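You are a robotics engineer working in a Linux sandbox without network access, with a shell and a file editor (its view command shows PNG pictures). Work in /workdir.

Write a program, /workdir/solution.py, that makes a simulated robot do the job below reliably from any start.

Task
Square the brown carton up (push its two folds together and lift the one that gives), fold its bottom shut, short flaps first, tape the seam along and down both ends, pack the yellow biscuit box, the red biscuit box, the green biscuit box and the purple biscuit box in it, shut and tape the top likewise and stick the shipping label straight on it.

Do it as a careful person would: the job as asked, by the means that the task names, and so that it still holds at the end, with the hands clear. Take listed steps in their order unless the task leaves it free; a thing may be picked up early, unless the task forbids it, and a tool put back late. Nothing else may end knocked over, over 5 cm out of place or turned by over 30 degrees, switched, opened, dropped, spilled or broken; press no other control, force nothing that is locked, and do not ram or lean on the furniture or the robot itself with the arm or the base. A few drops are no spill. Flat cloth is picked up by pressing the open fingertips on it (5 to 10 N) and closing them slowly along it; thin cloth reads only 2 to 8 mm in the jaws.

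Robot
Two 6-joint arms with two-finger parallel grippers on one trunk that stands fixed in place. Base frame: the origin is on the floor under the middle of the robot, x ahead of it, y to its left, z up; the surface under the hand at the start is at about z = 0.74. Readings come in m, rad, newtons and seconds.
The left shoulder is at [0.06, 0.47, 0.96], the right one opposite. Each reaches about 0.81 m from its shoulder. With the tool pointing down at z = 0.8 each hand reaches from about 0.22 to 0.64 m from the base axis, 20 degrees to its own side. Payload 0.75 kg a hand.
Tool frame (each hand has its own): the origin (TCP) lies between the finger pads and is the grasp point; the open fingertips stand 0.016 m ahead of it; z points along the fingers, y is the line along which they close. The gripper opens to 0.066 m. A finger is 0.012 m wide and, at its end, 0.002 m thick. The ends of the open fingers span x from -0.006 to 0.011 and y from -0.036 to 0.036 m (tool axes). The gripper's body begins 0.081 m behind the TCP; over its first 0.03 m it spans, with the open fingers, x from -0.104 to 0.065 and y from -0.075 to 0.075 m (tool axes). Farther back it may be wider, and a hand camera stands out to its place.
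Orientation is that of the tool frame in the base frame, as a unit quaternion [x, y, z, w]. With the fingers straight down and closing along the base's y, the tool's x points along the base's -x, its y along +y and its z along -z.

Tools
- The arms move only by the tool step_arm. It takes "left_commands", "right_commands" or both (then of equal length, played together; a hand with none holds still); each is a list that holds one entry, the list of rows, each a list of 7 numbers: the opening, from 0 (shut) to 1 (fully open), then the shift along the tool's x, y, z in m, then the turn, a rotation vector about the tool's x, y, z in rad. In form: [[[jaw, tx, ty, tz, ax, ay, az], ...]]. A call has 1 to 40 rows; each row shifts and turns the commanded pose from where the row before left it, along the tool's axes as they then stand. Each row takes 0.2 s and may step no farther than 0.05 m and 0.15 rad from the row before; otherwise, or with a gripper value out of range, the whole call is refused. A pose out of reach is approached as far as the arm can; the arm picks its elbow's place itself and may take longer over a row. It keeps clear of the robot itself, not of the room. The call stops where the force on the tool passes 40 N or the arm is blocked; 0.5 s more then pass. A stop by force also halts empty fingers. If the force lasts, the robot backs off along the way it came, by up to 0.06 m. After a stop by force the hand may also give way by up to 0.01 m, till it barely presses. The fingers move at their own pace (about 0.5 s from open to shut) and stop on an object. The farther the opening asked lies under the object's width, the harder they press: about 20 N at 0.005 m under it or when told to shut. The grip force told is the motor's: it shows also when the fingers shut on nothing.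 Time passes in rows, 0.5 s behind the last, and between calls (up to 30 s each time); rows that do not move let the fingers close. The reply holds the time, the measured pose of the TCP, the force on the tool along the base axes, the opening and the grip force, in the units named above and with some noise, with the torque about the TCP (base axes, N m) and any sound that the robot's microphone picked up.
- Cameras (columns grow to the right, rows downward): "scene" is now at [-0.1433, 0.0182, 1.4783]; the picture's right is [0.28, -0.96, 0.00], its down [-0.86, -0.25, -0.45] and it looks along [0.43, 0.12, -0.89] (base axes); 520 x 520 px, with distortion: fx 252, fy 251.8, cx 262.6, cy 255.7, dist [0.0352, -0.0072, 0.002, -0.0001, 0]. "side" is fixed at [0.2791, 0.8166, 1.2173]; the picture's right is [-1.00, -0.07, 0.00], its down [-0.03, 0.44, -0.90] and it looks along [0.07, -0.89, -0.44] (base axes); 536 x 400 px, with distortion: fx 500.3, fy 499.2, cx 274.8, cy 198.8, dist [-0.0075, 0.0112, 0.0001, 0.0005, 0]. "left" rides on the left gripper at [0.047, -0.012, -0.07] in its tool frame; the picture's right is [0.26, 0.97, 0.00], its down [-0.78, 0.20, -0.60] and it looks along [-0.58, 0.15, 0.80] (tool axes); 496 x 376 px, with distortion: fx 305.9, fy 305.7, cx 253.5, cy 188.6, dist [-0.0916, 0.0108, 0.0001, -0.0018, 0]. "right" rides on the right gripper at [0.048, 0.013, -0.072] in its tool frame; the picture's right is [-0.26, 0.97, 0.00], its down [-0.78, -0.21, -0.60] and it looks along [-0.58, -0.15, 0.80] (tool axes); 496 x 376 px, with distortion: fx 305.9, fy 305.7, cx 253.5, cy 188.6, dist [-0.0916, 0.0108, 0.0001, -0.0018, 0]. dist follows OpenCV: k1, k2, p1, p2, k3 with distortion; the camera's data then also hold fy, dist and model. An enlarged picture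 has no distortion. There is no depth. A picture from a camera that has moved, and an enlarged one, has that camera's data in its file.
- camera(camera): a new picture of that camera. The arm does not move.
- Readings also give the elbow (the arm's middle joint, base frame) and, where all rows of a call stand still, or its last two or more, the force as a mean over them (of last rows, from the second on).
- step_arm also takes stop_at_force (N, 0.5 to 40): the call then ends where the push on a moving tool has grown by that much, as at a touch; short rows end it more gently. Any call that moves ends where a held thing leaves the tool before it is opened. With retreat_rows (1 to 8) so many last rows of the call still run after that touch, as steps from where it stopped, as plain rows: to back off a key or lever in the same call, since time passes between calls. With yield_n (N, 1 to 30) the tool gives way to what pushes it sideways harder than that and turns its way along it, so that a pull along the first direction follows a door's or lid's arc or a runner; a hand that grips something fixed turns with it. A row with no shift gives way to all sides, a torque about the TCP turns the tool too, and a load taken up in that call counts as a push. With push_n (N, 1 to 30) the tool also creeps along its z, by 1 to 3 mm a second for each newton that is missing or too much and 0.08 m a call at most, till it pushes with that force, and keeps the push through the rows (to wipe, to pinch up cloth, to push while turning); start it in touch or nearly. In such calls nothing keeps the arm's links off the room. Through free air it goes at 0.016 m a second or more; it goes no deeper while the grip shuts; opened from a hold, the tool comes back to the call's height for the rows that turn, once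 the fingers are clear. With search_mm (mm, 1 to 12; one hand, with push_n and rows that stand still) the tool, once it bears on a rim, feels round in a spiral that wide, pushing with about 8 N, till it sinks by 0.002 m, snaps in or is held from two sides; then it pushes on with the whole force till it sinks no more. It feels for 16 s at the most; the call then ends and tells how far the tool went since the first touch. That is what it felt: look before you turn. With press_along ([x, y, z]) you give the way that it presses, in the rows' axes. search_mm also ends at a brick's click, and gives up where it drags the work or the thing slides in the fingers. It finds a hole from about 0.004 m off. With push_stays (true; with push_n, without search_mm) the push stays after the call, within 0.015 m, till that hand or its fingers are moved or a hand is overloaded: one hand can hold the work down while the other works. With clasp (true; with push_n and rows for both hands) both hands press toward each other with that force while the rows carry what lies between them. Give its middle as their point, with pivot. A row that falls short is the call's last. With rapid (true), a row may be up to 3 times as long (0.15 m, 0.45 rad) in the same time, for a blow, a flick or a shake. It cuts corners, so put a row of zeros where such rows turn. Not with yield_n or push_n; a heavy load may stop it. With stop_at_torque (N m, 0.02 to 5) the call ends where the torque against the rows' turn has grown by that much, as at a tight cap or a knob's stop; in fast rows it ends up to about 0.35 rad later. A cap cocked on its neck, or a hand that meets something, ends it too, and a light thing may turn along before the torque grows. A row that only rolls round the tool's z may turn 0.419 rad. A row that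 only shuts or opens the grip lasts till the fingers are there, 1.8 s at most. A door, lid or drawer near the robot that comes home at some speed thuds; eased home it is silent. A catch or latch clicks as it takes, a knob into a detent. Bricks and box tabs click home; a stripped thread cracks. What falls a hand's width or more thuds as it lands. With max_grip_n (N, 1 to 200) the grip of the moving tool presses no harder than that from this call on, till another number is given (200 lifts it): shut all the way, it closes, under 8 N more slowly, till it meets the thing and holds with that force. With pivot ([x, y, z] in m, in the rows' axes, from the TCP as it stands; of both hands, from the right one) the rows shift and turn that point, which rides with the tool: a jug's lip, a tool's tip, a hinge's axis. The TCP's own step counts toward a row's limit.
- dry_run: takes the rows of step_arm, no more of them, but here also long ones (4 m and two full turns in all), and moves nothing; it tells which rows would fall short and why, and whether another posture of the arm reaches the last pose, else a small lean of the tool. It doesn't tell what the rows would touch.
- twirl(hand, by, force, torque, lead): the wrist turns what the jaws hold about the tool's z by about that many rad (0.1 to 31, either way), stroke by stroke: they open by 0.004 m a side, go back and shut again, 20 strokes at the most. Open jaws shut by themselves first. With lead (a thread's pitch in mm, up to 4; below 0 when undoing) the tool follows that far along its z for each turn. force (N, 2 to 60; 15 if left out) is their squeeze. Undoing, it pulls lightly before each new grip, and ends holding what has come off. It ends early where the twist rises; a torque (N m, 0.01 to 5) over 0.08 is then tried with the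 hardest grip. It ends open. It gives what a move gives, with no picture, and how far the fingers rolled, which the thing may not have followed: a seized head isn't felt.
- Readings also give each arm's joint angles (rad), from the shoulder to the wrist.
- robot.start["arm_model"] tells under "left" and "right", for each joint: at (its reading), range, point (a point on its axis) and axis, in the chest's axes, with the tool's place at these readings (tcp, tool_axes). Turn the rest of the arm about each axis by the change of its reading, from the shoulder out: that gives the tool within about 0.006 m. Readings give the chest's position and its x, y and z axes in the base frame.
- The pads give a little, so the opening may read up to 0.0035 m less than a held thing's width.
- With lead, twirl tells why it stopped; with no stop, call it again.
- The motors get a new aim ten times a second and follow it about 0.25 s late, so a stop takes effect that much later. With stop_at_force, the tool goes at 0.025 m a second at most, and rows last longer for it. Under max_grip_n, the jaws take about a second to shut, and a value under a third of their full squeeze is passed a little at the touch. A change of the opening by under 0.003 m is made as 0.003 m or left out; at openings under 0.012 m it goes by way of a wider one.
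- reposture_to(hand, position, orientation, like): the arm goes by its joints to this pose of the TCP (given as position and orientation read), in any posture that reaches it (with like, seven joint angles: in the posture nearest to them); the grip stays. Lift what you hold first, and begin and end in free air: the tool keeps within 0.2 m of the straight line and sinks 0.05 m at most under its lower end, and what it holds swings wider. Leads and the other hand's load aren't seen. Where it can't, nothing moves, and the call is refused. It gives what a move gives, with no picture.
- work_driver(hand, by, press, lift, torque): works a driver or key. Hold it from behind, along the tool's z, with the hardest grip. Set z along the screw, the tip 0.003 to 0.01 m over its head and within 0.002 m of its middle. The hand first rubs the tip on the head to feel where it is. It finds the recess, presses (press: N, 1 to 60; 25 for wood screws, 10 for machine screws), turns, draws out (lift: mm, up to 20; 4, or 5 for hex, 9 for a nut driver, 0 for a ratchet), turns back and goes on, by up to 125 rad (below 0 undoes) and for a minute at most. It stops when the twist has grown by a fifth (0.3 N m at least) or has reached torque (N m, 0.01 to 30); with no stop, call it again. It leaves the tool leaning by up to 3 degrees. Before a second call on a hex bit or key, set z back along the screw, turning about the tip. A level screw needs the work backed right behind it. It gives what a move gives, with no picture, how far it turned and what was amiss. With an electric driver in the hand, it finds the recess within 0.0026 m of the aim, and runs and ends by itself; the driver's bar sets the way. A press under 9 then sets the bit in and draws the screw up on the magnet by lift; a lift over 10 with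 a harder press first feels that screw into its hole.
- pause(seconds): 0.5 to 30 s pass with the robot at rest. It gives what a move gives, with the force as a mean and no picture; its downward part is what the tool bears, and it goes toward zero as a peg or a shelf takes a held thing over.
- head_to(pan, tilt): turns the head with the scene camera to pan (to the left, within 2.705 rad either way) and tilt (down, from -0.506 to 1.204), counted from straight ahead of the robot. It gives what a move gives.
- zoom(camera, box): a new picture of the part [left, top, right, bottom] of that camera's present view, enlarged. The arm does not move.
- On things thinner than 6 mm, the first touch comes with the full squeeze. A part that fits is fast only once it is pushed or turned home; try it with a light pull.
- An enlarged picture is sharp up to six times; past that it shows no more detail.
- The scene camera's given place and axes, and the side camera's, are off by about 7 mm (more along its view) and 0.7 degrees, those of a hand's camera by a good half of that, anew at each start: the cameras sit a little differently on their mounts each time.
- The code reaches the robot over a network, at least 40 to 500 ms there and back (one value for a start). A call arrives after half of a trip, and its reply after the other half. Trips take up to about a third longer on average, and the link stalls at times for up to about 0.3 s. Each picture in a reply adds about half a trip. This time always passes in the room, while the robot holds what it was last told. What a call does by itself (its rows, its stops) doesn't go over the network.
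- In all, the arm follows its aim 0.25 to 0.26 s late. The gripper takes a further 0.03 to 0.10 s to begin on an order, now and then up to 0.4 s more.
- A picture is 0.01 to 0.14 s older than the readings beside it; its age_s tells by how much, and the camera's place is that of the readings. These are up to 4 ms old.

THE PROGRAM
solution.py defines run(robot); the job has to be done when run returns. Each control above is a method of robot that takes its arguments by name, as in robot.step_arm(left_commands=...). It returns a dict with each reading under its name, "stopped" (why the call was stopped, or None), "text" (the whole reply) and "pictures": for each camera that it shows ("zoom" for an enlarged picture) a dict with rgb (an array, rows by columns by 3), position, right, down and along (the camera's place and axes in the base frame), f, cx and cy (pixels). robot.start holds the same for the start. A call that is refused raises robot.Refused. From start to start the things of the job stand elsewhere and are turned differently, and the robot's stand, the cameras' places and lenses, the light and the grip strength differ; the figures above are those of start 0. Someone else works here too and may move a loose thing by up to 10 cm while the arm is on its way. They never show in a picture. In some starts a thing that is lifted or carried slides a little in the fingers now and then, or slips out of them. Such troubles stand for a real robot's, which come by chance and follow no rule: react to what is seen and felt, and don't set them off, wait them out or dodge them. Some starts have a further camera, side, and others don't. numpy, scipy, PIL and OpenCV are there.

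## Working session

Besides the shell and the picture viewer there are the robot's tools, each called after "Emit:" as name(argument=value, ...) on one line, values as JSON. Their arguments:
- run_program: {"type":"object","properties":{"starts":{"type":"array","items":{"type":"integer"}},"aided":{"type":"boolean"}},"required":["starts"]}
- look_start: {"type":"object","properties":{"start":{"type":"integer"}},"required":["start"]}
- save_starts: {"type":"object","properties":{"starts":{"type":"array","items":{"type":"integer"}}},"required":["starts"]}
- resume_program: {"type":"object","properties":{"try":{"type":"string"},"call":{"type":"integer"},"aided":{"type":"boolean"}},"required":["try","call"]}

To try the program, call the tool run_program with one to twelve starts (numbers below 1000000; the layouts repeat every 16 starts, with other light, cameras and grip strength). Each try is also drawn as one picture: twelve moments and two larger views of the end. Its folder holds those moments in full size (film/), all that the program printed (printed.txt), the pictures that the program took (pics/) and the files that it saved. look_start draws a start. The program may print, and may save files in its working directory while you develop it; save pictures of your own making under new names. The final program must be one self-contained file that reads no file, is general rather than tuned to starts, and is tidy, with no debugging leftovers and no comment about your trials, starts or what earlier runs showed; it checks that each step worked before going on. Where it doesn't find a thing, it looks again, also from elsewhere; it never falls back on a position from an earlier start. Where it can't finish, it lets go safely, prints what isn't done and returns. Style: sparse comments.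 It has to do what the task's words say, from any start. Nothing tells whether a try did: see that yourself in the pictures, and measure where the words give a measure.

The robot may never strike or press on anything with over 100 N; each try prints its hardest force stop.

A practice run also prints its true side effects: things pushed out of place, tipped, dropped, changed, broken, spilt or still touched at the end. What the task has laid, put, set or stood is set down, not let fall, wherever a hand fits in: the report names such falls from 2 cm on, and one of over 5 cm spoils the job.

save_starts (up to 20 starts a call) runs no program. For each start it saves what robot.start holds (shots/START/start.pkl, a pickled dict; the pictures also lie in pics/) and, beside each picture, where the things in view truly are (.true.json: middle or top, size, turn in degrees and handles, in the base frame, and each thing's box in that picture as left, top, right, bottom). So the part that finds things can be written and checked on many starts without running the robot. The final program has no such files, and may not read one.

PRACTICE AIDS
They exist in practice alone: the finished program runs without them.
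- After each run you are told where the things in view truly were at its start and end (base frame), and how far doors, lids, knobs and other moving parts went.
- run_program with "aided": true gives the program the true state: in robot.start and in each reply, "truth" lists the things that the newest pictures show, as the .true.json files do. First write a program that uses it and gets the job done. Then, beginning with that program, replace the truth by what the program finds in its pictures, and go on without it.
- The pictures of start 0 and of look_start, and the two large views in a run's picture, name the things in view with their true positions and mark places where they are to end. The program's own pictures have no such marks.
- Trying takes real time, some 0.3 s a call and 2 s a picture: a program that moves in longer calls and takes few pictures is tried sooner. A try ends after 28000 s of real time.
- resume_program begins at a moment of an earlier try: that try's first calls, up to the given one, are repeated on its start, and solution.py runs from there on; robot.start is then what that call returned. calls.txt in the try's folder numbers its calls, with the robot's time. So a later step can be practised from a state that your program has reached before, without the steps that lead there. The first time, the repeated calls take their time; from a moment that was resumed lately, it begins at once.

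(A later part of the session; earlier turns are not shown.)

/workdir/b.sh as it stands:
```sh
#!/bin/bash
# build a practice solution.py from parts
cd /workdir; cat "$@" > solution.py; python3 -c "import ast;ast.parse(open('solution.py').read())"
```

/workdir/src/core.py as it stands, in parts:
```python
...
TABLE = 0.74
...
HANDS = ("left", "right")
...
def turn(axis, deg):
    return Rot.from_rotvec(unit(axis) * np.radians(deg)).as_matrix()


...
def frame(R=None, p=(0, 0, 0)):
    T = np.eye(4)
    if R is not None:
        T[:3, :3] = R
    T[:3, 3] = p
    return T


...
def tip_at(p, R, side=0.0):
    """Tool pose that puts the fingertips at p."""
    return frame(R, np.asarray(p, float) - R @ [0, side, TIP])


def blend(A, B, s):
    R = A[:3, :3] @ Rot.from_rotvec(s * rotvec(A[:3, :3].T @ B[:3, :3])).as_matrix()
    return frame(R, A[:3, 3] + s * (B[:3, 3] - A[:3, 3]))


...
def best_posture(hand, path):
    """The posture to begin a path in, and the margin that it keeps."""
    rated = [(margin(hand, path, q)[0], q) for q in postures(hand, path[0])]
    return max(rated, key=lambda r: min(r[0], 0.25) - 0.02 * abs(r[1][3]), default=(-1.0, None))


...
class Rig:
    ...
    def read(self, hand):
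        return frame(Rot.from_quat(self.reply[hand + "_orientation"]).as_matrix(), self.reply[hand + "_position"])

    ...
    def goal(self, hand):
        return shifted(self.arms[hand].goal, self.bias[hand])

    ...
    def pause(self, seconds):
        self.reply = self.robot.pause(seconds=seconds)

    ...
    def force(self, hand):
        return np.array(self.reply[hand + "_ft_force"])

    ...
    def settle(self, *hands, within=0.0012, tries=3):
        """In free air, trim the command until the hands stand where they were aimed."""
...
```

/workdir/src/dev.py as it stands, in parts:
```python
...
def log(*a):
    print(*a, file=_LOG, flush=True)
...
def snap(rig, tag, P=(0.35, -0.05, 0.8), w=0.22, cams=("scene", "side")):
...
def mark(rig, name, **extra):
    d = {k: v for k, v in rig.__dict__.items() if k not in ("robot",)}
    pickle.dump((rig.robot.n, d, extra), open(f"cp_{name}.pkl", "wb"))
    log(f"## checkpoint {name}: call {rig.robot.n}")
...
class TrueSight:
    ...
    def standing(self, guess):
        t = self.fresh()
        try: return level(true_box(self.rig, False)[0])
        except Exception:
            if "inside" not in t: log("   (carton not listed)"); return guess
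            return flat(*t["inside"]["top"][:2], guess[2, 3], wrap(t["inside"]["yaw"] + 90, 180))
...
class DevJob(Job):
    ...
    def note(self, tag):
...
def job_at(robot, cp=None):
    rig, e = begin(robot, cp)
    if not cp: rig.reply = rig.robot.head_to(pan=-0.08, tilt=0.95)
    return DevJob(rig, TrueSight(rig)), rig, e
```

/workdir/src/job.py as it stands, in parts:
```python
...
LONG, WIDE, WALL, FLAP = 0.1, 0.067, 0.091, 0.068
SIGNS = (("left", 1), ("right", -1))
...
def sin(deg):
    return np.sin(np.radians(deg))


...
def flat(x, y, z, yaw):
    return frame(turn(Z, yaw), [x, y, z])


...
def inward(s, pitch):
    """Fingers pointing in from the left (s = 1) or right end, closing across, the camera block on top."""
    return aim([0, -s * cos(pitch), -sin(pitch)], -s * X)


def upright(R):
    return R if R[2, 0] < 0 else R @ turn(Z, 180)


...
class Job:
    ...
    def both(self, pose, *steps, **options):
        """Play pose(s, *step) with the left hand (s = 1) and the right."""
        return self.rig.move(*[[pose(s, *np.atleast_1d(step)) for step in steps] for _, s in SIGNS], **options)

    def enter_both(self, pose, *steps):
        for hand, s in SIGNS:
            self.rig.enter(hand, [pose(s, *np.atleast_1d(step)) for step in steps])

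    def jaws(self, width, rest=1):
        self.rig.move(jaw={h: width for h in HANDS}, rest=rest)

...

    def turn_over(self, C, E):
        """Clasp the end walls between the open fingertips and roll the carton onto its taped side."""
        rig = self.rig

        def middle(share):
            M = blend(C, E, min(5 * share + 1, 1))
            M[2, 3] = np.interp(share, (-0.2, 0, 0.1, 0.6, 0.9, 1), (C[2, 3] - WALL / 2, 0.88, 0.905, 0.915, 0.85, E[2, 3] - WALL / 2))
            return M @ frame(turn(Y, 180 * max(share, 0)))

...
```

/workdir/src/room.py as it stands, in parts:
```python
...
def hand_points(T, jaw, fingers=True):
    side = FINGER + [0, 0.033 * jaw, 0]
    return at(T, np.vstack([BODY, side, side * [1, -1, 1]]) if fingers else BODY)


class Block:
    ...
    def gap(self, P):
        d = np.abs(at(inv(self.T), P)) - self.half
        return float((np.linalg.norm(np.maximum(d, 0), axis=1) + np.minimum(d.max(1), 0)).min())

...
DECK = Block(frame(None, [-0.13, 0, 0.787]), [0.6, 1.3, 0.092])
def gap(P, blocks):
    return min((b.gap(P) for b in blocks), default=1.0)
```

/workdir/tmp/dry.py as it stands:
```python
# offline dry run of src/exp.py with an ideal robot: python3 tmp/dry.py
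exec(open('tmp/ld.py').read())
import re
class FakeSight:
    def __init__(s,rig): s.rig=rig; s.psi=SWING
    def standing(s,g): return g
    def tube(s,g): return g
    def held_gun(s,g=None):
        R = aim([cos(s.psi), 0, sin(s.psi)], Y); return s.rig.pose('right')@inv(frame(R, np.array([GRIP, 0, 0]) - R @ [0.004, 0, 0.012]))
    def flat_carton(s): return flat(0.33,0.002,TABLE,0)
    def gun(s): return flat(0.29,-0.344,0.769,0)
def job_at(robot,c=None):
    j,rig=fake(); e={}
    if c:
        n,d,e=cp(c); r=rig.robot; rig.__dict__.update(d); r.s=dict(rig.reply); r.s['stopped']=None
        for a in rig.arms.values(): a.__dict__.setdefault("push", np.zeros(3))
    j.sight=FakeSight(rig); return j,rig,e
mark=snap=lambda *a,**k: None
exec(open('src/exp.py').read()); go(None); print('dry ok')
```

Emit:
resume_program(try="runs/059_start3", call=204, aided=true)

```text
start 3: the program ran to its end; ended at 378 s after 27 calls; force stops 0; side effects: none; picture: runs/060_start3/film.png
truly, at the start (base frame, m): brown carton middle [0.33, 0.002, 0.742], turned -90.0 degrees; yellow biscuit box middle [0.529, 0.051, 0.756], turned -179.0 degrees; brown carton inside top [0.29, 0.002, 0.811], turned -90.0 degrees; red biscuit box middle [0.515, -0.021, 0.756], turned -1.0 degrees; green biscuit box middle [0.515, -0.105, 0.756], turned 1.0 degrees; purple biscuit box middle [0.541, -0.204, 0.756], turned 139.0 degrees; shipping label middle [0.433, 0.2, 0.815], turned -90.0 degrees; brown carton back wall middle [0.33, -0.132, 0.75], turned to 178.0 degrees (shut 90.0, open 0.0); brown carton right wall middle [0.33, -0.165, 0.744], turned to 2.0 degrees (shut 90.0, open 0.0); brown carton back bottom flap middle [0.25, -0.132, 0.75], turned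 to 0.0 degrees (shut 90.0, open 0.0); brown carton back top flap middle [0.41, -0.132, 0.75], turned to 0.0 degrees (shut 90.0, open 0.0); brown carton right bottom flap middle [0.254, -0.165, 0.744], turned to -0.0 degrees (shut 90.0, open 0.0); brown carton right top flap middle [0.406, -0.165, 0.744], turned to -0.0 degrees (shut 90.0, open 0.0); brown carton left bottom flap middle [0.254, 0.035, 0.748], turned to 0.0 degrees (shut 90.0, open 0.0); brown carton front bottom flap middle [0.25, 0.002, 0.742], turned to 0.0 degrees (shut 90.0, open 0.0); red tape gun middle [0.383, -0.327, 0.769], turned 0.0 degrees
truly, at the end (base frame, m): brown carton middle [0.27, -0.027, 0.854], turned -86.0 degrees; yellow biscuit box middle [0.529, 0.051, 0.756], turned -179.0 degrees; brown carton inside top [0.339, -0.022, 0.894], turned -86.0 degrees; red biscuit box middle [0.515, -0.021, 0.756], turned -1.0 degrees; green biscuit box middle [0.515, -0.105, 0.756], turned 1.0 degrees; purple biscuit box middle [0.541, -0.204, 0.756], turned 139.0 degrees; shipping label middle [0.433, 0.2, 0.815], turned -90.0 degrees; brown carton right bottom flap middle [0.344, -0.092, 0.896], turned to 90.0 degrees (shut 90.0, open 0.0); brown carton right wall middle [0.346, -0.126, 0.854], turned to 87.9 degrees (shut 90.0, open 0.0); brown carton left bottom flap middle [0.333, 0.042, 0.896], turned to 90.0 degrees (shut 90.0, open 0.0); brown carton left wall middle [0.332, 0.077, 0.854], turned to 87.9 degrees (shut 90.0, open 0.0); brown carton front bottom flap middle [0.304, -0.025, 0.899], turned to 90.3 degrees (shut 90.0, open 0.0); brown carton right top flap middle [0.345, -0.126, 0.778], turned to 1.3 degrees (shut 90.0, open 0.0); brown carton back bottom flap middle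 [0.374, -0.025, 0.9], turned to 89.8 degrees (shut 90.0, open 0.0); brown carton back wall middle [0.408, -0.023, 0.854], turned to 92.1 degrees (shut 90.0, open 0.0); brown carton front top flap middle [0.27, -0.027, 0.774], turned to 1.0 degrees (shut 90.0, open 0.0)
truly, parts that move: brown carton back wall turns from 90 (shut) to 0 (open) degrees: 178 at the start, 92.1 to 178 on the way, 92.1 at the end; brown carton right wall turns from 90 (shut) to 0 (open) degrees: 2 at the start, 2 to 87.9 on the way, 87.9 at the end; brown carton back bottom flap turns from 90 (shut) to 0 (open) degrees: 0 at the start, 0 to 90.2 on the way, 89.8 at the end; brown carton back top flap turns from 90 (shut) to 0 (open) degrees: 0 at the start, 0 to 0 on the way, 0 at the end; brown carton right bottom flap turns from 90 (shut) to 0 (open) degrees: -0 at the start, -0 to 90.4 on the way, 90 at the end; brown carton right top flap turns from 90 (shut) to 0 (open) degrees: -0 at the start, -0 to 2.5 on the way, 1.3 at the end; brown carton left bottom flap turns from 90 (shut) to 0 (open) degrees: 0 at the start, 0 to 90 on the way, 90 at the end; brown carton front bottom flap turns from 90 (shut) to 0 (open) degrees: 0 at the start, 0 to 90.4 on the way, 90.3 at the end
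```

```bash
cd /workdir && ./L 2 500 's*.png'
```

```text
runs/060_start3
211 clasp 0.0040 {1: (15, 62), -1: (0, 62)}: lag [ 5 -2 2] [-2 3 1] o 65.5 65.5 box [ 0.318 -0.024 0.857] yaw 33 z[-0.01 0.02 -1. ] bb=90 fb=90 lb=90 rb=90 
213 clasp 0.0037 {1: (15, 62), -1: (0, 62)}: lag [ 2 2 -5] [1 1 1] o 65.5 65.5 box [ 0.317 -0.025 0.855] yaw 33 z[-0.01 0.01 -1. ] bb=90 fb=90 lb=90 rb=90 
215 up: lag [ 0 1 -2] [-3 1 -2] o 65.5 65.9 box [ 0.343 -0.023 0.854] yaw 4 bb=90 fb=90 lb=90 rb=90 ft=1 
217 roll 0.25: lag [-1 6 -9] [ 0 -6 -8] o 65.1 64.7 box [ 0.339 -0.021 0.854] yaw 3 bb=90 fb=90 lb=90 rb=90 ft=1 
219 roll 0.49999999999999994: lag [ 7 7 -5] [ 7 -7 -3] o 65.5 65.5 box [ 0.336 -0.021 0.854] yaw 4 bb=90 fb=90 lb=90 rb=90 ft=2 
221 roll 0.75: lag [ 5 9 -11] [ 7 -9 -7] o 65.5 65.5 box [ 0.336 -0.021 0.854] yaw 4 bb=90 fb=90 lb=90 rb=90 ft=1 
223 roll 1.0: lag [ 4 9 -7] [ 7 -5 -3] o 65.5 65.9 box [ 0.339 -0.025 0.854] yaw 3 z[ 0. -0. -1.] bb=90 fb=90 lb=90 rb=90 ft=1 rt=1 
227 over: lag [-1 -1 -5] [3 2 0] o 65.5 65.5 box [ 0.339 -0.025 0.854] yaw 4 bb=90 fb=90 lb=90 rb=90 ft=1 rt=1 
## checkpoint over: call 229
```

View /workdir/tmp/m.png

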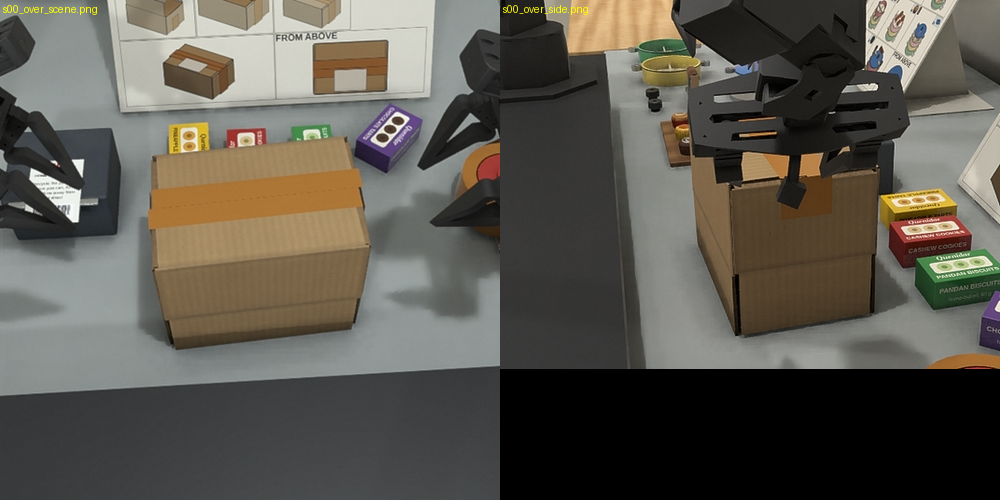

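```bash
cd /workdir && cat > src/exp.py <<'E'
def go(robot):
    j, rig, e = job_at(robot, "060_start3/cp_over.pkl"); C = e["C"]
    for pitch, down in ((35, False), (60, True)):
        C = j.sight.standing(C)
        def pose(s, back=0.0, up=0.0):
            R = upright(inward(s, pitch)) @ turn(Z, 180 * down)
            return C @ tip_at([0, s * (LONG + 0.005 + back), up - 0.045], R)
        j.enter_both(pose, (0.03, 0.08), (0,))
        j.both(pose, (0.015,), speed=0.1, rest=1); rig.settle(*HANDS)
        for f in (8, 16):
            push = {h: -s * f * C[:3, 1] for h, s in SIGNS}
            j.both(pose, (0,), speed=0.04, push=push, rest=2); j.note(f"p{pitch} f{f} {rig.force('left')} {rig.force('right')}")
            j.both(pose, (0, 0.012), speed=0.04, rest=2); j.note(f"up {rig.force('left')} {rig.force('right')}")
            j.both(pose, (0, 0.025), speed=0.04, rest=2); j.note(f"up {rig.force('left')} {rig.force('right')}")
            if f == 16: snap(rig, "up", P=(0.33, -0.1, 0.85), w=0.15)
            j.both(pose, (0, 0), speed=0.04, rest=1)
        j.both(pose, (0.03, 0), push={h: np.zeros(3) for h in HANDS}); j.both(pose, (0.05, 0.1))
E
python3 tmp/dry.py && ./b.sh src/core.py src/room.py src/job.py src/dev.py src/exp.py
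```

```text
dry ok
```

Emit:
resume_program(try="runs/060_start3", call=229, aided=true)

```text
start 3: the program ran to its end; ended at 434 s after 50 calls; force stops 0; side effects: none; picture: runs/061_start3/film.png
truly, at the start (base frame, m): brown carton middle [0.33, 0.002, 0.742], turned -90.0 degrees; yellow biscuit box middle [0.529, 0.051, 0.756], turned -179.0 degrees; brown carton inside top [0.29, 0.002, 0.811], turned -90.0 degrees; red biscuit box middle [0.515, -0.021, 0.756], turned -1.0 degrees; green biscuit box middle [0.515, -0.105, 0.756], turned 1.0 degrees; purple biscuit box middle [0.541, -0.204, 0.756], turned 139.0 degrees; shipping label middle [0.433, 0.2, 0.815], turned -90.0 degrees; brown carton back wall middle [0.33, -0.132, 0.75], turned to 178.0 degrees (shut 90.0, open 0.0); brown carton right wall middle [0.33, -0.165, 0.744], turned to 2.0 degrees (shut 90.0, open 0.0); brown carton back bottom flap middle [0.25, -0.132, 0.75], turned to 0.0 degrees (shut 90.0, open 0.0); brown carton back top flap middle [0.41, -0.132, 0.75], turned to 0.0 degrees (shut 90.0, open 0.0); brown carton right bottom flap middle [0.254, -0.165, 0.744], turned to -0.0 degrees (shut 90.0, open 0.0); brown carton right top flap middle [0.406, -0.165, 0.744], turned to -0.0 degrees (shut 90.0, open 0.0); brown carton left bottom flap middle [0.254, 0.035, 0.748], turned to 0.0 degrees (shut 90.0, open 0.0); brown carton front bottom flap middle [0.25, 0.002, 0.742], turned to 0.0 degrees (shut 90.0, open 0.0); red tape gun middle [0.383, -0.327, 0.769], turned 0.0 degrees
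truly, at the end (base frame, m): brown carton middle [0.262, -0.035, 0.854], turned -81.0 degrees; yellow biscuit box middle [0.529, 0.051, 0.756], turned -179.0 degrees; brown carton inside top [0.33, -0.024, 0.894], turned -81.0 degrees; red biscuit box middle [0.515, -0.021, 0.756], turned -1.0 degrees; green biscuit box middle [0.515, -0.105, 0.756], turned 1.0 degrees; purple biscuit box middle [0.541, -0.204, 0.756], turned 139.0 degrees; shipping label middle [0.433, 0.2, 0.815], turned -90.0 degrees; brown carton right bottom flap middle [0.342, -0.092, 0.896], turned to 89.9 degrees (shut 90.0, open 0.0); brown carton left bottom flap middle [0.319, 0.04, 0.896], turned to 89.9 degrees (shut 90.0, open 0.0); brown carton right wall middle [0.347, -0.126, 0.854], turned to 87.8 degrees (shut 90.0, open 0.0); brown carton back bottom flap middle [0.365, -0.023, 0.9], turned to 89.5 degrees (shut 90.0, open 0.0); brown carton front bottom flap middle [0.296, -0.029, 0.899], turned to 90.2 degrees (shut 90.0, open 0.0); brown carton right top flap middle [0.347, -0.126, 0.778], turned to 1.3 degrees (shut 90.0, open 0.0); brown carton left top flap middle [0.315, 0.074, 0.778], turned to 1.4 degrees (shut 90.0, open 0.0); brown carton back wall middle [0.399, -0.017, 0.854], turned to 92.2 degrees (shut 90.0, open 0.0); red tape gun middle [0.399, -0.334, 0.769], turned -1.0 degrees
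truly, parts that move: brown carton back wall turns from 90 (shut) to 0 (open) degrees: 178 at the start, 92.2 to 178 on the way, 92.2 at the end; brown carton right wall turns from 90 (shut) to 0 (open) degrees: 2 at the start, 2 to 87.9 on the way, 87.8 at the end; brown carton back bottom flap turns from 90 (shut) to 0 (open) degrees: 0 at the start, 0 to 89.9 on the way, 89.5 at the end; brown carton back top flap turns from 90 (shut) to 0 (open) degrees: 0 at the start, -0.7 to 0 on the way, -0.7 at the end; brown carton right bottom flap turns from 90 (shut) to 0 (open) degrees: -0 at the start, -0 to 90.3 on the way, 89.9 at the end; brown carton right top flap turns from 90 (shut) to 0 (open) degrees: -0 at the start, -0 to 2.5 on the way, 1.3 at the end; brown carton left bottom flap turns from 90 (shut) to 0 (open) degrees: 0 at the start, 0 to 90 on the way, 89.9 at the end; brown carton front bottom flap turns from 90 (shut) to 0 (open) degrees: 0 at the start, 0 to 90.4 on the way, 90.2 at the end
```

```bash
cd /workdir && ./L 2 500 's*.png' | sed 's/ bb=.*//'
```

```text
runs/061_start3
237 p35 f8 [-5.3 12.8 2.9] [ -6.6 -10.1 1.9]: lag [-1 1 0] [ 2 -2 -1] o 65.5 65.5 box [ 0.335 -0.026 0.854] yaw 6 z[ 0. 0. -1.]
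239 up [-1. 8.4 -5.9] [-0.7 -7.4 -6.6]: lag [-1 2 -3] [ 3 -2 1] o 65.5 65.5 box [ 0.335 -0.027 0.854] yaw 6
241 up [-1.6 8.6 -5.6] [-1.5 -7.5 -6.1]: lag [ 0 2 -4] [ 3 -2 1] o 65.5 65.5 box [ 0.335 -0.027 0.854] yaw 6 z[ 0. -0. -1.]
244 p35 f16 [-0.8 14.7 1.4] [ 2.3 -13.8 1.8]: lag [3 2 1] [ 1 -2 0] o 65.5 65.5 box [ 0.334 -0.027 0.854] yaw 6 z[ 0. -0. -1.]
246 up [-2.8 15.6 -6.1] [ 0.1 -15.7 -7.3]: lag [ 2 4 -6] [ 3 -1 2] o 65.5 65.5 box [ 0.335 -0.027 0.857] yaw 6 z[-0. 0.04 -1. ]
248 up [-1.9 15.8 -4.5] [ 0.2 -16.2 -6.9]: lag [ 2 3 -4] [ 3 -1 2] o 65.5 65.5 box [ 0.335 -0.027 0.857] yaw 6 z[-0. 0.03 -1. ]
262 p60 f8 [-7.3 18.6 1.3] [ -5.4 -17.5 1.4]: lag [ 0 -3 3] [-2 6 1] o 65.5 65.5 box [ 0.33 -0.029 0.854] yaw 9
264 up [ 0.1 11.9 -5.5] [ 1.5 -12. -5.8]: lag [-1 -4 2] [-2 6 2] o 65.5 65.5 box [ 0.33 -0.029 0.854] yaw 9
266 up [-1. 11.8 -5.7] [ 0.7 -12.5 -5.2]: lag [-1 -4 1] [-2 6 2] o 65.5 65.5 box [ 0.33 -0.028 0.854] yaw 9
269 p60 f16 [-4.9 21.1 2.5] [ 2.6 -18.9 2.3]: lag [ 0 -5 3] [-3 5 1] o 65.5 65.5 box [ 0.33 -0.028 0.854] yaw 9
271 up [-2.5 20.7 -7.1] [ 1.1 -19.8 -7. ]: lag [-1 -4 4] [-1 6 3] o 65.5 65.5 box [ 0.331 -0.028 0.854] yaw 9 z[ 0. 0. -1.]
273 up [-3.2 19.9 -6.1] [ 0.8 -20.8 -5.8]: lag [-1 -4 3] [-2 6 4] o 65.5 65.5 box [ 0.331 -0.028 0.854] yaw 9 z[ 0. 0. -1.]
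```

View /workdir/tmp/m.png

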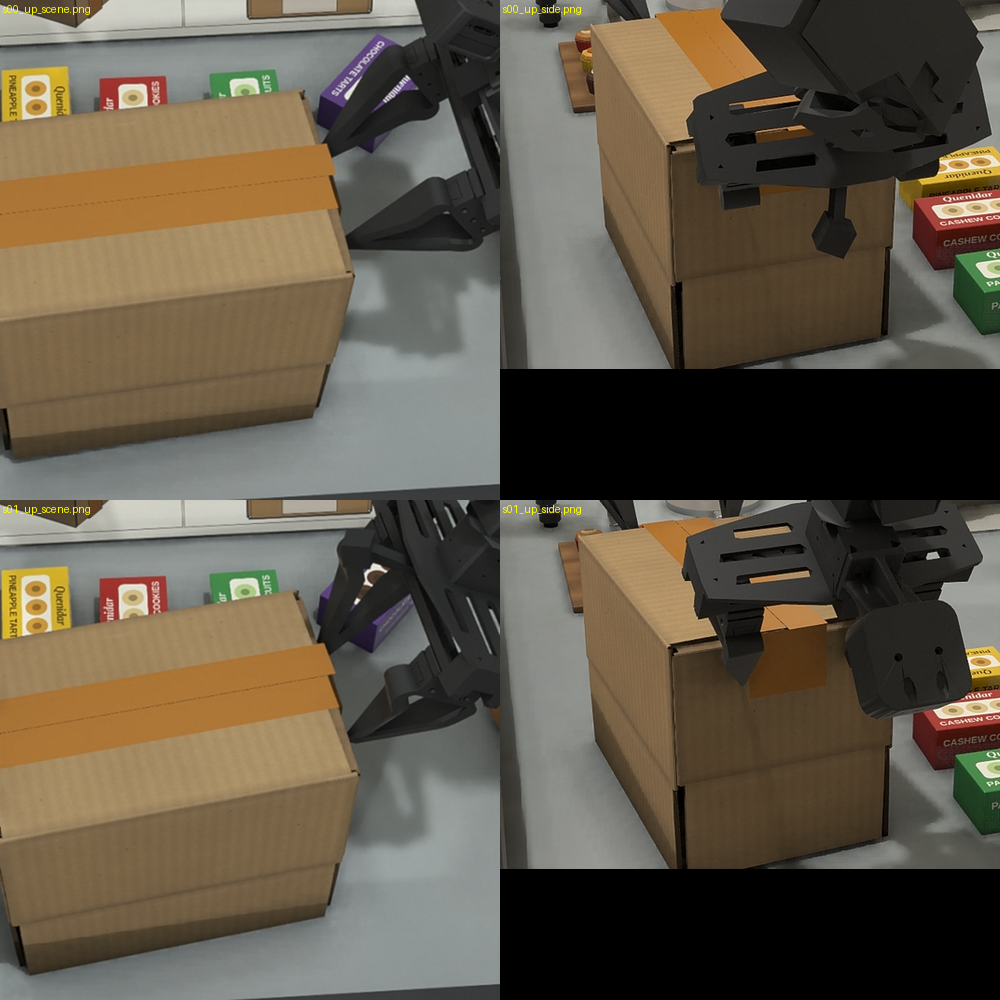

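```bash
cd /workdir && cat > src/exp.py <<'E'
def go(robot):
    j, rig, e = job_at(robot, "060_start3/cp_over.pkl"); C = e["C"]
    for pitch, jaw, roll, builtin in ((0, 1, 0, 0), (12, 1, 0, 0), (30, 0, 0, 0), (20, 1, 0, 1)):
        C = j.sight.standing(C)
        def pose(s, back=0.0, up=0.0):
            R = upright(inward(s, pitch)) @ turn(Z, roll)
            return C @ tip_at([0, s * (LONG + 0.004 + back), up - 0.035], R)
        j.jaws(jaw)
        j.enter_both(pose, (0.03, 0.08), (0,))
        j.both(pose, (0.015,), speed=0.1, rest=1); rig.settle(*HANDS)
        push = {h: -s * 12 * C[:3, 1] for h, s in SIGNS}
        if builtin:
            j.both(pose, (0,), speed=0.04, rest=1)
            j.both(pose, (0,), speed=0.04, rest=8, clasp=True, push_n=10, pivot=[0, 0, 0.11]); j.note(f"clasp {rig.force('left')} {rig.force('right')}")
            j.both(pose, (0, 0.02), speed=0.02, rest=2, clasp=True, push_n=10, pivot=[0, 0, 0.11]); j.note(f"up {rig.force('left')} {rig.force('right')}")
            log(rig.reply["text"][:300]); break
        j.both(pose, (0,), speed=0.04, push=push, rest=2); j.note(f"p{pitch} j{jaw} {rig.force('left')} {rig.force('right')}")
        j.both(pose, (0, 0.02), speed=0.04, rest=2); j.note(f"up {rig.force('left')} {rig.force('right')}")
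        rig.pause(2); j.note("later")
        j.both(pose, (0, 0), speed=0.04, rest=1)
        j.both(pose, (0.03, 0), push={h: np.zeros(3) for h in HANDS}); j.both(pose, (0.05, 0.1))
E
python3 tmp/dry.py && ./b.sh src/core.py src/room.py src/job.py src/dev.py src/exp.py
```

```text
time_s: 377.5
left_position: [0.3144, 0.1486, 0.9439]
left_orientation: [0.615, 0.678, -0.357, 0.187]
left_ft_force: [-0.9, -0.7, -4.6]
left_torque: [-0.03, -0.07, 0.02]
left_opening: 0.0655
left_grip_force: 0.0
left_joint angles: [0.55, 0.122, 0.0, 2.058, -2.121, -0.972, 1.604]
left_elbow: [0.1421,
dry ok
```

Emit:
resume_program(try="runs/060_start3", call=229, aided=true)

```text
start 3: the program ran to its end; ended at 448 s after 61 calls; force stops 0; side effects: parcel right is still touched; parcel left is still touched; picture: runs/062_start3/film.png
truly, at the start (base frame, m): brown carton middle [0.33, 0.002, 0.742], turned -90.0 degrees; yellow biscuit box middle [0.529, 0.051, 0.756], turned -179.0 degrees; brown carton inside top [0.29, 0.002, 0.811], turned -90.0 degrees; red biscuit box middle [0.515, -0.021, 0.756], turned -1.0 degrees; green biscuit box middle [0.515, -0.105, 0.756], turned 1.0 degrees; purple biscuit box middle [0.541, -0.204, 0.756], turned 139.0 degrees; shipping label middle [0.433, 0.2, 0.815], turned -90.0 degrees; brown carton back wall middle [0.33, -0.132, 0.75], turned to 178.0 degrees (shut 90.0, open 0.0); brown carton right wall middle [0.33, -0.165, 0.744], turned to 2.0 degrees (shut 90.0, open 0.0); brown carton back bottom flap middle [0.25, -0.132, 0.75], turned to 0.0 degrees (shut 90.0, open 0.0); brown carton back top flap middle [0.41, -0.132, 0.75], turned to 0.0 degrees (shut 90.0, open 0.0); brown carton right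 bottom flap middle [0.254, -0.165, 0.744], turned to -0.0 degrees (shut 90.0, open 0.0); brown carton right top flap middle [0.406, -0.165, 0.744], turned to -0.0 degrees (shut 90.0, open 0.0); brown carton left bottom flap middle [0.254, 0.035, 0.748], turned to 0.0 degrees (shut 90.0, open 0.0); brown carton front bottom flap middle [0.25, 0.002, 0.742], turned to 0.0 degrees (shut 90.0, open 0.0); red tape gun middle [0.383, -0.327, 0.769], turned 0.0 degrees
truly, at the end (base frame, m): brown carton middle [0.264, -0.043, 0.854], turned -79.0 degrees; yellow biscuit box middle [0.529, 0.051, 0.756], turned -179.0 degrees; brown carton inside top [0.332, -0.029, 0.894], turned -79.0 degrees; red biscuit box middle [0.515, -0.021, 0.756], turned -1.0 degrees; green biscuit box middle [0.515, -0.105, 0.756], turned 1.0 degrees; purple biscuit box middle [0.541, -0.204, 0.756], turned 139.0 degrees; shipping label middle [0.433, 0.2, 0.815], turned -90.0 degrees; brown carton left wall middle [0.313, 0.068, 0.854], turned to 87.9 degrees (shut 90.0, open 0.0); brown carton right wall middle [0.353, -0.131, 0.854], turned to 87.9 degrees (shut 90.0, open 0.0); brown carton right bottom flap middle [0.347, -0.097, 0.896], turned to 89.9 degrees (shut 90.0, open 0.0); brown carton left bottom flap middle [0.318, 0.034, 0.896], turned to 89.9 degrees (shut 90.0, open 0.0); brown carton left top flap middle [0.313, 0.067, 0.778], turned to 1.4 degrees (shut 90.0, open 0.0); brown carton right top flap middle [0.353, -0.131, 0.778], turned to 1.3 degrees (shut 90.0, open 0.0); brown carton back bottom flap middle [0.367, -0.027, 0.9], turned to 89.5 degrees (shut 90.0, open 0.0); brown carton front bottom flap middle [0.298, -0.036, 0.899], turned to 90.2 degrees (shut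 90.0, open 0.0); brown carton back wall middle [0.401, -0.02, 0.854], turned to 92.2 degrees (shut 90.0, open 0.0)
truly, parts that move: brown carton back wall turns from 90 (shut) to 0 (open) degrees: 178 at the start, 92.1 to 178 on the way, 92.2 at the end; brown carton right wall turns from 90 (shut) to 0 (open) degrees: 2 at the start, 2 to 87.9 on the way, 87.9 at the end; brown carton back bottom flap turns from 90 (shut) to 0 (open) degrees: 0 at the start, 0 to 89.8 on the way, 89.5 at the end; brown carton back top flap turns from 90 (shut) to 0 (open) degrees: 0 at the start, 0 to 0 on the way, 0 at the end; brown carton right bottom flap turns from 90 (shut) to 0 (open) degrees: -0 at the start, -0 to 90 on the way, 89.9 at the end; brown carton right top flap turns from 90 (shut) to 0 (open) degrees: -0 at the start, -0 to 1.3 on the way, 1.3 at the end; brown carton left bottom flap turns from 90 (shut) to 0 (open) degrees: 0 at the start, 0 to 90 on the way, 89.9 at the end; brown carton front bottom flap turns from 90 (shut) to 0 (open) degrees: 0 at the start, 0 to 90.3 on the way, 90.2 at the end
```

```bash
cd /workdir && ./L | sed 's/ bb=.*//'
```

```text
runs/062_start3
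238 p0 j1 [-6.3 14.3 7.5] [ -4.7 -12.5 5.2]: lag [ 4 4 -1] [ 5 -4 -1] o 65.9 65.9 box [ 0.34 -0.026 0.854] yaw 5
240 up [ 3.1 3.6 -8.5] [ 5.4 -3.3 -8.7]: lag [5 4 0] [ 5 -4 1] o 65.9 65.5 box [ 0.34 -0.026 0.873] yaw 5 z[ 0. 0. -1.]
242 later: lag [5 4 0] [ 5 -4 1] o 65.9 65.5 box [ 0.339 -0.026 0.873] yaw 5 z[ 0. 0. -1.]
255 p12 j1 [-6.6 16.4 5.6] [ -5.3 -13.8 4.6]: lag [ 5 4 -2] [ 3 -2 -1] o 65.9 65.9 box [ 0.34 -0.029 0.854] yaw 6
257 up [ 2.7 4.3 -7.7] [ 7. -5.4 -7.9]: lag [ 6 4 -1] [ 4 -2 0] o 65.9 65.9 box [ 0.338 -0.029 0.873] yaw 6
259 later: lag [ 7 4 -1] [ 4 -2 0] o 65.9 65.9 box [ 0.338 -0.029 0.873] yaw 6
271 p30 j0 [-3.7 13.3 3. ] [ -1.8 -13.3 2.8]: lag [-1 1 -1] [ 2 -2 0] o 0.0 0.0 box [ 0.334 -0.03 0.854] yaw 8
273 up [-2.2 10.1 -6.6] [ -0.6 -10.3 -6.1]: lag [ 2 1 -2] [ 3 -2 0] o 0.0 0.0 box [ 0.333 -0.03 0.854] yaw 8
275 later: lag [ 1 1 -2] [ 3 -2 -1] o 0.0 0.0 box [ 0.333 -0.03 0.854] yaw 8
287 clasp [-6.2 15.4 4.6] [ -3.2 -12.7 2.7]: lag [-6 0 7] [-6 -2 4] o 65.5 65.5 box [ 0.332 -0.032 0.854] yaw 10
289 up [-3.5 17.7 -5.4] [ 4. -14.8 -4.7]: lag [-8 0 14] [-11 -2 5] o 65.5 65.5 box [ 0.333 -0.032 0.854] yaw 11
time_s: 447.7
left_position: [0.3236, 0.0876, 0.8767]
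left_orientation: [0.536, 0.634, -0.362, 0.425]
left_ft_force: [-3.5, 17.7, -5.4]
left_mean force: [-2.61, 15.17, -5.95]
left_torque: [-0.15, -0.05, -0.52]
left_opening: 0.0655
left_grip_force: 0.0
left_joint angles: [0.709, 0.379, 0.0, 2.272, -0
```

```bash
cd /workdir
cat > tmp/k4.py <<'E'
exec(open('tmp/ld.py').read())
def pose(C,way,s,share,p0,p1,side,mid,back=0,up=0,fwd=0.02):
    p=C[:3,3].copy(); p[0]+=fwd*sin(180*share)
    p[2]=np.interp(share,(0,0.1,0.3,0.6,0.9,1),(0.854,0.895,0.91,0.89,0.83,0.7885))+up
    M=frame(turn(Y,way*180*share),p)
    pitch=np.interp(share,(0.05,0.5,0.95),(p0,mid,-p1))
    R=upright(inward(s,pitch))
    return M@tip_at(np.array([side*0.0685,s*0.085,-0.081])-back*R[:,2],R)
C=flat(0.325,0,0.899,0)
for way in (1,-1):
 for side in (-1,1):
  for mid in (-20,0,20):
   out=[]
   for p1 in (20,30,40):
    for h,s in SIGNS[:1]:
        path=[pose(C,way,s,0,38,p1,side,mid,0.04,0.05)]+[pose(C,way,s,v,38,p1,side,mid) for v in np.linspace(0,1,25)]+[pose(C,way,s,1,38,p1,side,mid,0.04,0.05)]
        m,q=best_posture(h,path)
        g=min(gap(hand_points(T,0.4),[DECK]) for T in path); z=min(hand_points(T,0.4,False)[:,2].min() for T in path[3:])
        out.append(f"{m:5.2f}/{g:6.3f}/{z:.3f}")
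   print(way,side,mid,*out)
for C in (flat(0.316,-0.025,0.899,31),flat(0.30,-0.05,0.899,34),flat(0.33,0.0,0.899,26)):
    E=flat(0.325,0,0.899,0)
    for h,s in SIGNS:
        path=[blend(C,E,v)@tip_at([0,s*(0.104+b),-0.02+u],upright(inward(s,8))) for v,b,u in [(0,0.03,0.06),(0,0.02,0),(0,0,0),(0.5,0,0),(1,0,0),(1,0.03,0)]]
        print(h,round(best_posture(h,path)[0],2),round(min(gap(hand_points(T,1),[DECK]) for T in path),3),end=' | ')
    print()
E
python3 tmp/k4.py
```

```text
1 -1 -20  0.20/ 0.012/0.801  0.20/ 0.012/0.817  0.20/ 0.012/0.817
1 -1 0  0.24/ 0.012/0.801  0.24/ 0.012/0.820  0.24/ 0.012/0.820
1 -1 20  0.24/ 0.012/0.801  0.24/ 0.012/0.823  0.24/ 0.012/0.823
1 1 -20  0.14/-0.023/0.732  0.05/-0.023/0.732 -0.07/-0.023/0.732
1 1 0  0.39/-0.008/0.741  0.35/-0.008/0.741  0.21/-0.011/0.741
1 1 20  0.39/-0.002/0.748  0.39/-0.003/0.748  0.32/-0.007/0.748
-1 -1 -20  0.19/ 0.012/0.732  0.19/ 0.012/0.732  0.19/ 0.012/0.732
-1 -1 0  0.32/ 0.012/0.741  0.32/ 0.012/0.741  0.32/ 0.012/0.741
-1 -1 20  0.37/ 0.012/0.748  0.37/ 0.012/0.748  0.36/ 0.012/0.748
-1 1 -20  0.24/ 0.052/0.801  0.30/ 0.061/0.817  0.30/ 0.065/0.817
-1 1 0  0.24/ 0.052/0.801  0.42/ 0.061/0.820  0.40/ 0.065/0.820
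-1 1 20  0.24/ 0.052/0.801  0.42/ 0.061/0.823  0.40/ 0.065/0.823
left 0.37 -0.001 | right 0.21 0.09 | 
left 0.33 -0.004 | right 0.21 0.09 | 
left 0.42 0.028 | right 0.28 0.09 | 
```

```bash
cd /workdir && python3 - <<'E'
s=open('src/job.py').read()
s=s[:s.index('    def turn_over')]+'''    def slide(self, C, goal):
        """Clasp the end walls between the open fingertips and slide the carton to goal."""
        def clasp(s, share, back=0.0, up=0.0):
            return blend(C, goal, share) @ tip_at([0.018, s * (LONG + 0.002 + back), up - 0.016], upright(inward(s, 9)))

        def squeeze(T, force):
            return {hand: -s * force * T[:3, 1] for hand, s in SIGNS}

        self.jaws(0.9, rest=0)
        self.enter_both(clasp, (0, 0.03, 0.08), (0, 0.02), 0, 0.5, 1, (1, 0.03, 0.06))
        self.both(clasp, (0, 0.02), speed=0.1, rest=1)
        self.rig.settle(*HANDS, within=0.002)
        self.both(clasp, 0, speed=0.04, push=squeeze(C, 10), rest=1)
        self.both(clasp, 0.25, 0.5, 0.75, 1, speed=0.08, spin=0.3, push=squeeze(goal, 10), rest=1)
        self.both(clasp, (1, 0.02), speed=0.05, push=squeeze(goal, 0))
        self.both(clasp, (1, 0.04, 0.03))

    def turn_over(self, C, goal):
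        """Pinch the near long flap at both ends and roll the carton onto its taped side."""
        def pinch(s, share, back=0.0, up=0.0):
            M = blend(C, goal, share)
            M[0, 3] += 0.02 * sin(180 * share)
            M[2, 3] = np.interp(share, (0, 0.1, 0.3, 0.6, 0.9, 1), (C[2, 3] - WALL / 2, 0.895, 0.91, 0.89, 0.83, goal[2, 3] - WALL / 2)) + up
            R = upright(inward(s, np.interp(share, (0.05, 0.95), (38, -35))))
            return M @ frame(turn(Y, 180 * share)) @ tip_at(np.array([-WIDE - 0.0015, s * 0.083, -0.084]) - back * R[:, 2], R)

        roll = np.linspace(0, 1, 21)
        self.jaws(0.45, rest=0)
        self.enter_both(pinch, (0, 0.05, 0.05), (0, 0.04), *roll, (1, 0.05))
        self.both(pinch, (0, 0.04), speed=0.1, rest=1)
        self.rig.settle(*HANDS, within=0.002)
        self.both(pinch, 0, speed=0.04, rest=1)
        self.note("in")
        self.jaws(0, rest=2)
        self.note("pinched")
        for part in np.split(roll[1:], 4):
            self.both(pinch, *part, speed=0.1, spin=0.5)
            self.note(f"roll {part[-1]:.2f}")
        self.both(pinch, (1, 0, -0.003), speed=0.04, rest=1)
        self.jaws(0.4, rest=1)
        self.both(pinch, (1, 0.05), (1, 0.07, 0.05), speed=0.1)
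'''
open('src/job.py','w').write(s)
E
cat > src/exp.py <<'E'
def go(robot):
    j, rig, e = job_at(robot, "059_start3/cp_taped.pkl"); C = e["C"]; G = e["G"]
    D = flat(0.325, 0, C[2, 3], 0)
    j.slide(C, D); j.note("slid"); D = j.sight.standing(D); mark(rig, "slid", C=D, G=G)
    E = flat(0.31, -0.01, TABLE + WALL + 0.003, 0)
    j.turn_over(D, E); j.note("over"); E = j.sight.standing(E); mark(rig, "over", C=E, G=G)
    snap(rig, "over", P=(0.31, -0.03, 0.85), w=0.25)
E
python3 tmp/dry.py && ./b.sh src/core.py src/room.py src/job.py src/dev.py src/exp.py
```

```text
dry ok
```

Emit:
resume_program(try="runs/059_start3", call=204, aided=true)

```text
start 3: the program ran to its end; ended at 384 s after 35 calls; force stops 0; side effects: none; picture: runs/063_start3/film.png
truly, at the start (base frame, m): brown carton middle [0.33, 0.002, 0.742], turned -90.0 degrees; yellow biscuit box middle [0.529, 0.051, 0.756], turned -179.0 degrees; brown carton inside top [0.29, 0.002, 0.811], turned -90.0 degrees; red biscuit box middle [0.515, -0.021, 0.756], turned -1.0 degrees; green biscuit box middle [0.515, -0.105, 0.756], turned 1.0 degrees; purple biscuit box middle [0.541, -0.204, 0.756], turned 139.0 degrees; shipping label middle [0.433, 0.2, 0.815], turned -90.0 degrees; brown carton back wall middle [0.33, -0.132, 0.75], turned to 178.0 degrees (shut 90.0, open 0.0); brown carton right wall middle [0.33, -0.165, 0.744], turned to 2.0 degrees (shut 90.0, open 0.0); brown carton back bottom flap middle [0.25, -0.132, 0.75], turned to 0.0 degrees (shut 90.0, open 0.0); brown carton back top flap middle [0.41, -0.132, 0.75], turned to 0.0 degrees (shut 90.0, open 0.0); brown carton right bottom flap middle [0.254, -0.165, 0.744], turned to -0.0 degrees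 (shut 90.0, open 0.0); brown carton right top flap middle [0.406, -0.165, 0.744], turned to -0.0 degrees (shut 90.0, open 0.0); brown carton left bottom flap middle [0.254, 0.035, 0.748], turned to 0.0 degrees (shut 90.0, open 0.0); brown carton front bottom flap middle [0.25, 0.002, 0.742], turned to 0.0 degrees (shut 90.0, open 0.0); red tape gun middle [0.383, -0.327, 0.769], turned 0.0 degrees
truly, at the end (base frame, m): brown carton middle [0.253, -0.003, 0.854], turned -87.0 degrees; yellow biscuit box middle [0.529, 0.051, 0.756], turned -179.0 degrees; brown carton inside top [0.322, 0.001, 0.894], turned -87.0 degrees; red biscuit box middle [0.515, -0.021, 0.756], turned -1.0 degrees; green biscuit box middle [0.515, -0.105, 0.756], turned 1.0 degrees; purple biscuit box middle [0.541, -0.204, 0.756], turned 139.0 degrees; shipping label middle [0.433, 0.2, 0.815], turned -90.0 degrees; brown carton right bottom flap middle [0.327, -0.069, 0.896], turned to 90.0 degrees (shut 90.0, open 0.0); brown carton left bottom flap middle [0.317, 0.066, 0.896], turned to 90.0 degrees (shut 90.0, open 0.0); brown carton right wall middle [0.328, -0.103, 0.854], turned to 87.9 degrees (shut 90.0, open 0.0); brown carton back bottom flap middle [0.357, -0.002, 0.9], turned to 89.8 degrees (shut 90.0, open 0.0); brown carton front bottom flap middle [0.287, -0.001, 0.899], turned to 90.4 degrees (shut 90.0, open 0.0); brown carton back wall middle [0.392, 0.0, 0.854], turned to 92.1 degrees (shut 90.0, open 0.0); brown carton right top flap middle [0.328, -0.103, 0.778], turned to -0.0 degrees (shut 90.0, open 0.0); brown carton left top flap middle [0.316, 0.1, 0.778], turned to -0.0 degrees (shut 90.0, open 0.0); label feeder middle [0.471, 0.2, 0.777], turned -90.0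 degrees
truly, parts that move: brown carton back wall turns from 90 (shut) to 0 (open) degrees: 178 at the start, 92.1 to 178 on the way, 92.1 at the end; brown carton right wall turns from 90 (shut) to 0 (open) degrees: 2 at the start, 2 to 87.9 on the way, 87.9 at the end; brown carton back bottom flap turns from 90 (shut) to 0 (open) degrees: 0 at the start, 0 to 89.9 on the way, 89.8 at the end; brown carton back top flap turns from 90 (shut) to 0 (open) degrees: 0 at the start, -0.7 to 0 on the way, -0.5 at the end; brown carton right bottom flap turns from 90 (shut) to 0 (open) degrees: -0 at the start, -0 to 90.3 on the way, 90 at the end; brown carton right top flap turns from 90 (shut) to 0 (open) degrees: -0 at the start, -0 to -0 on the way, -0 at the end; brown carton left bottom flap turns from 90 (shut) to 0 (open) degrees: 0 at the start, 0 to 90 on the way, 90 at the end; brown carton front bottom flap turns from 90 (shut) to 0 (open) degrees: 0 at the start, 0 to 90.4 on the way, 90.4 at the end
```

```bash
cd /workdir && ./L 2 500 's*.png'
```

```text
runs/063_start3
213 slid: lag [ 1 2 -5] [ 2 -1 -2] o 59.7 59.7 box [ 0.322 -0.002 0.854] yaw 3 bb=90 fb=90 lb=90 rb=90 
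## checkpoint slid: call 215
221 in: lag [ 5 -32 -23] [ -3 26 -20] o 29.6 29.6 box [ 0.322 -0.002 0.854] yaw 3 z[ 0. -0. -1.] fb=90 lb=90 rb=90 bt=-0 ft=1 
223 pinched: lag [ 7 -31 -21] [ -3 26 -19] o 0.0 0.0 box [ 0.322 -0.002 0.854] yaw 3 z[ 0. -0. -1.] fb=90 lb=90 rb=90 bt=-0 ft=1 
225 roll 0.25: lag [ 3 -31 -33] [ -3 25 -23] o 0.0 0.0 box [ 0.322 -0.002 0.854] yaw 3 bb=90 fb=90 lb=90 rb=90 ft=1 
227 roll 0.50: lag [ 2 -33 -29] [ -1 25 -23] o 0.0 0.0 box [ 0.322 -0.002 0.854] yaw 3 bb=90 fb=90 lb=90 rb=90 ft=1 
229 roll 0.75: lag [ 5 -35 -27] [ 2 27 -20] o 0.0 0.0 box [ 0.322 -0.002 0.854] yaw 3 bb=90 fb=90 lb=90 rb=90 ft=1 
231 roll 1.00: lag [ 9 -31 -20] [ 3 27 -16] o 0.0 0.0 box [ 0.322 -0.002 0.854] yaw 3 z[ 0. -0. -1.] bb=90 fb=90 lb=90 rb=90 bt=-0 
235 over: lag [ 6 -33 -27] [ 2 27 -17] o 26.1 26.1 box [ 0.322 -0.002 0.854] yaw 3 bb=90 fb=90 lb=90 rb=90 
## checkpoint over: call 237
```

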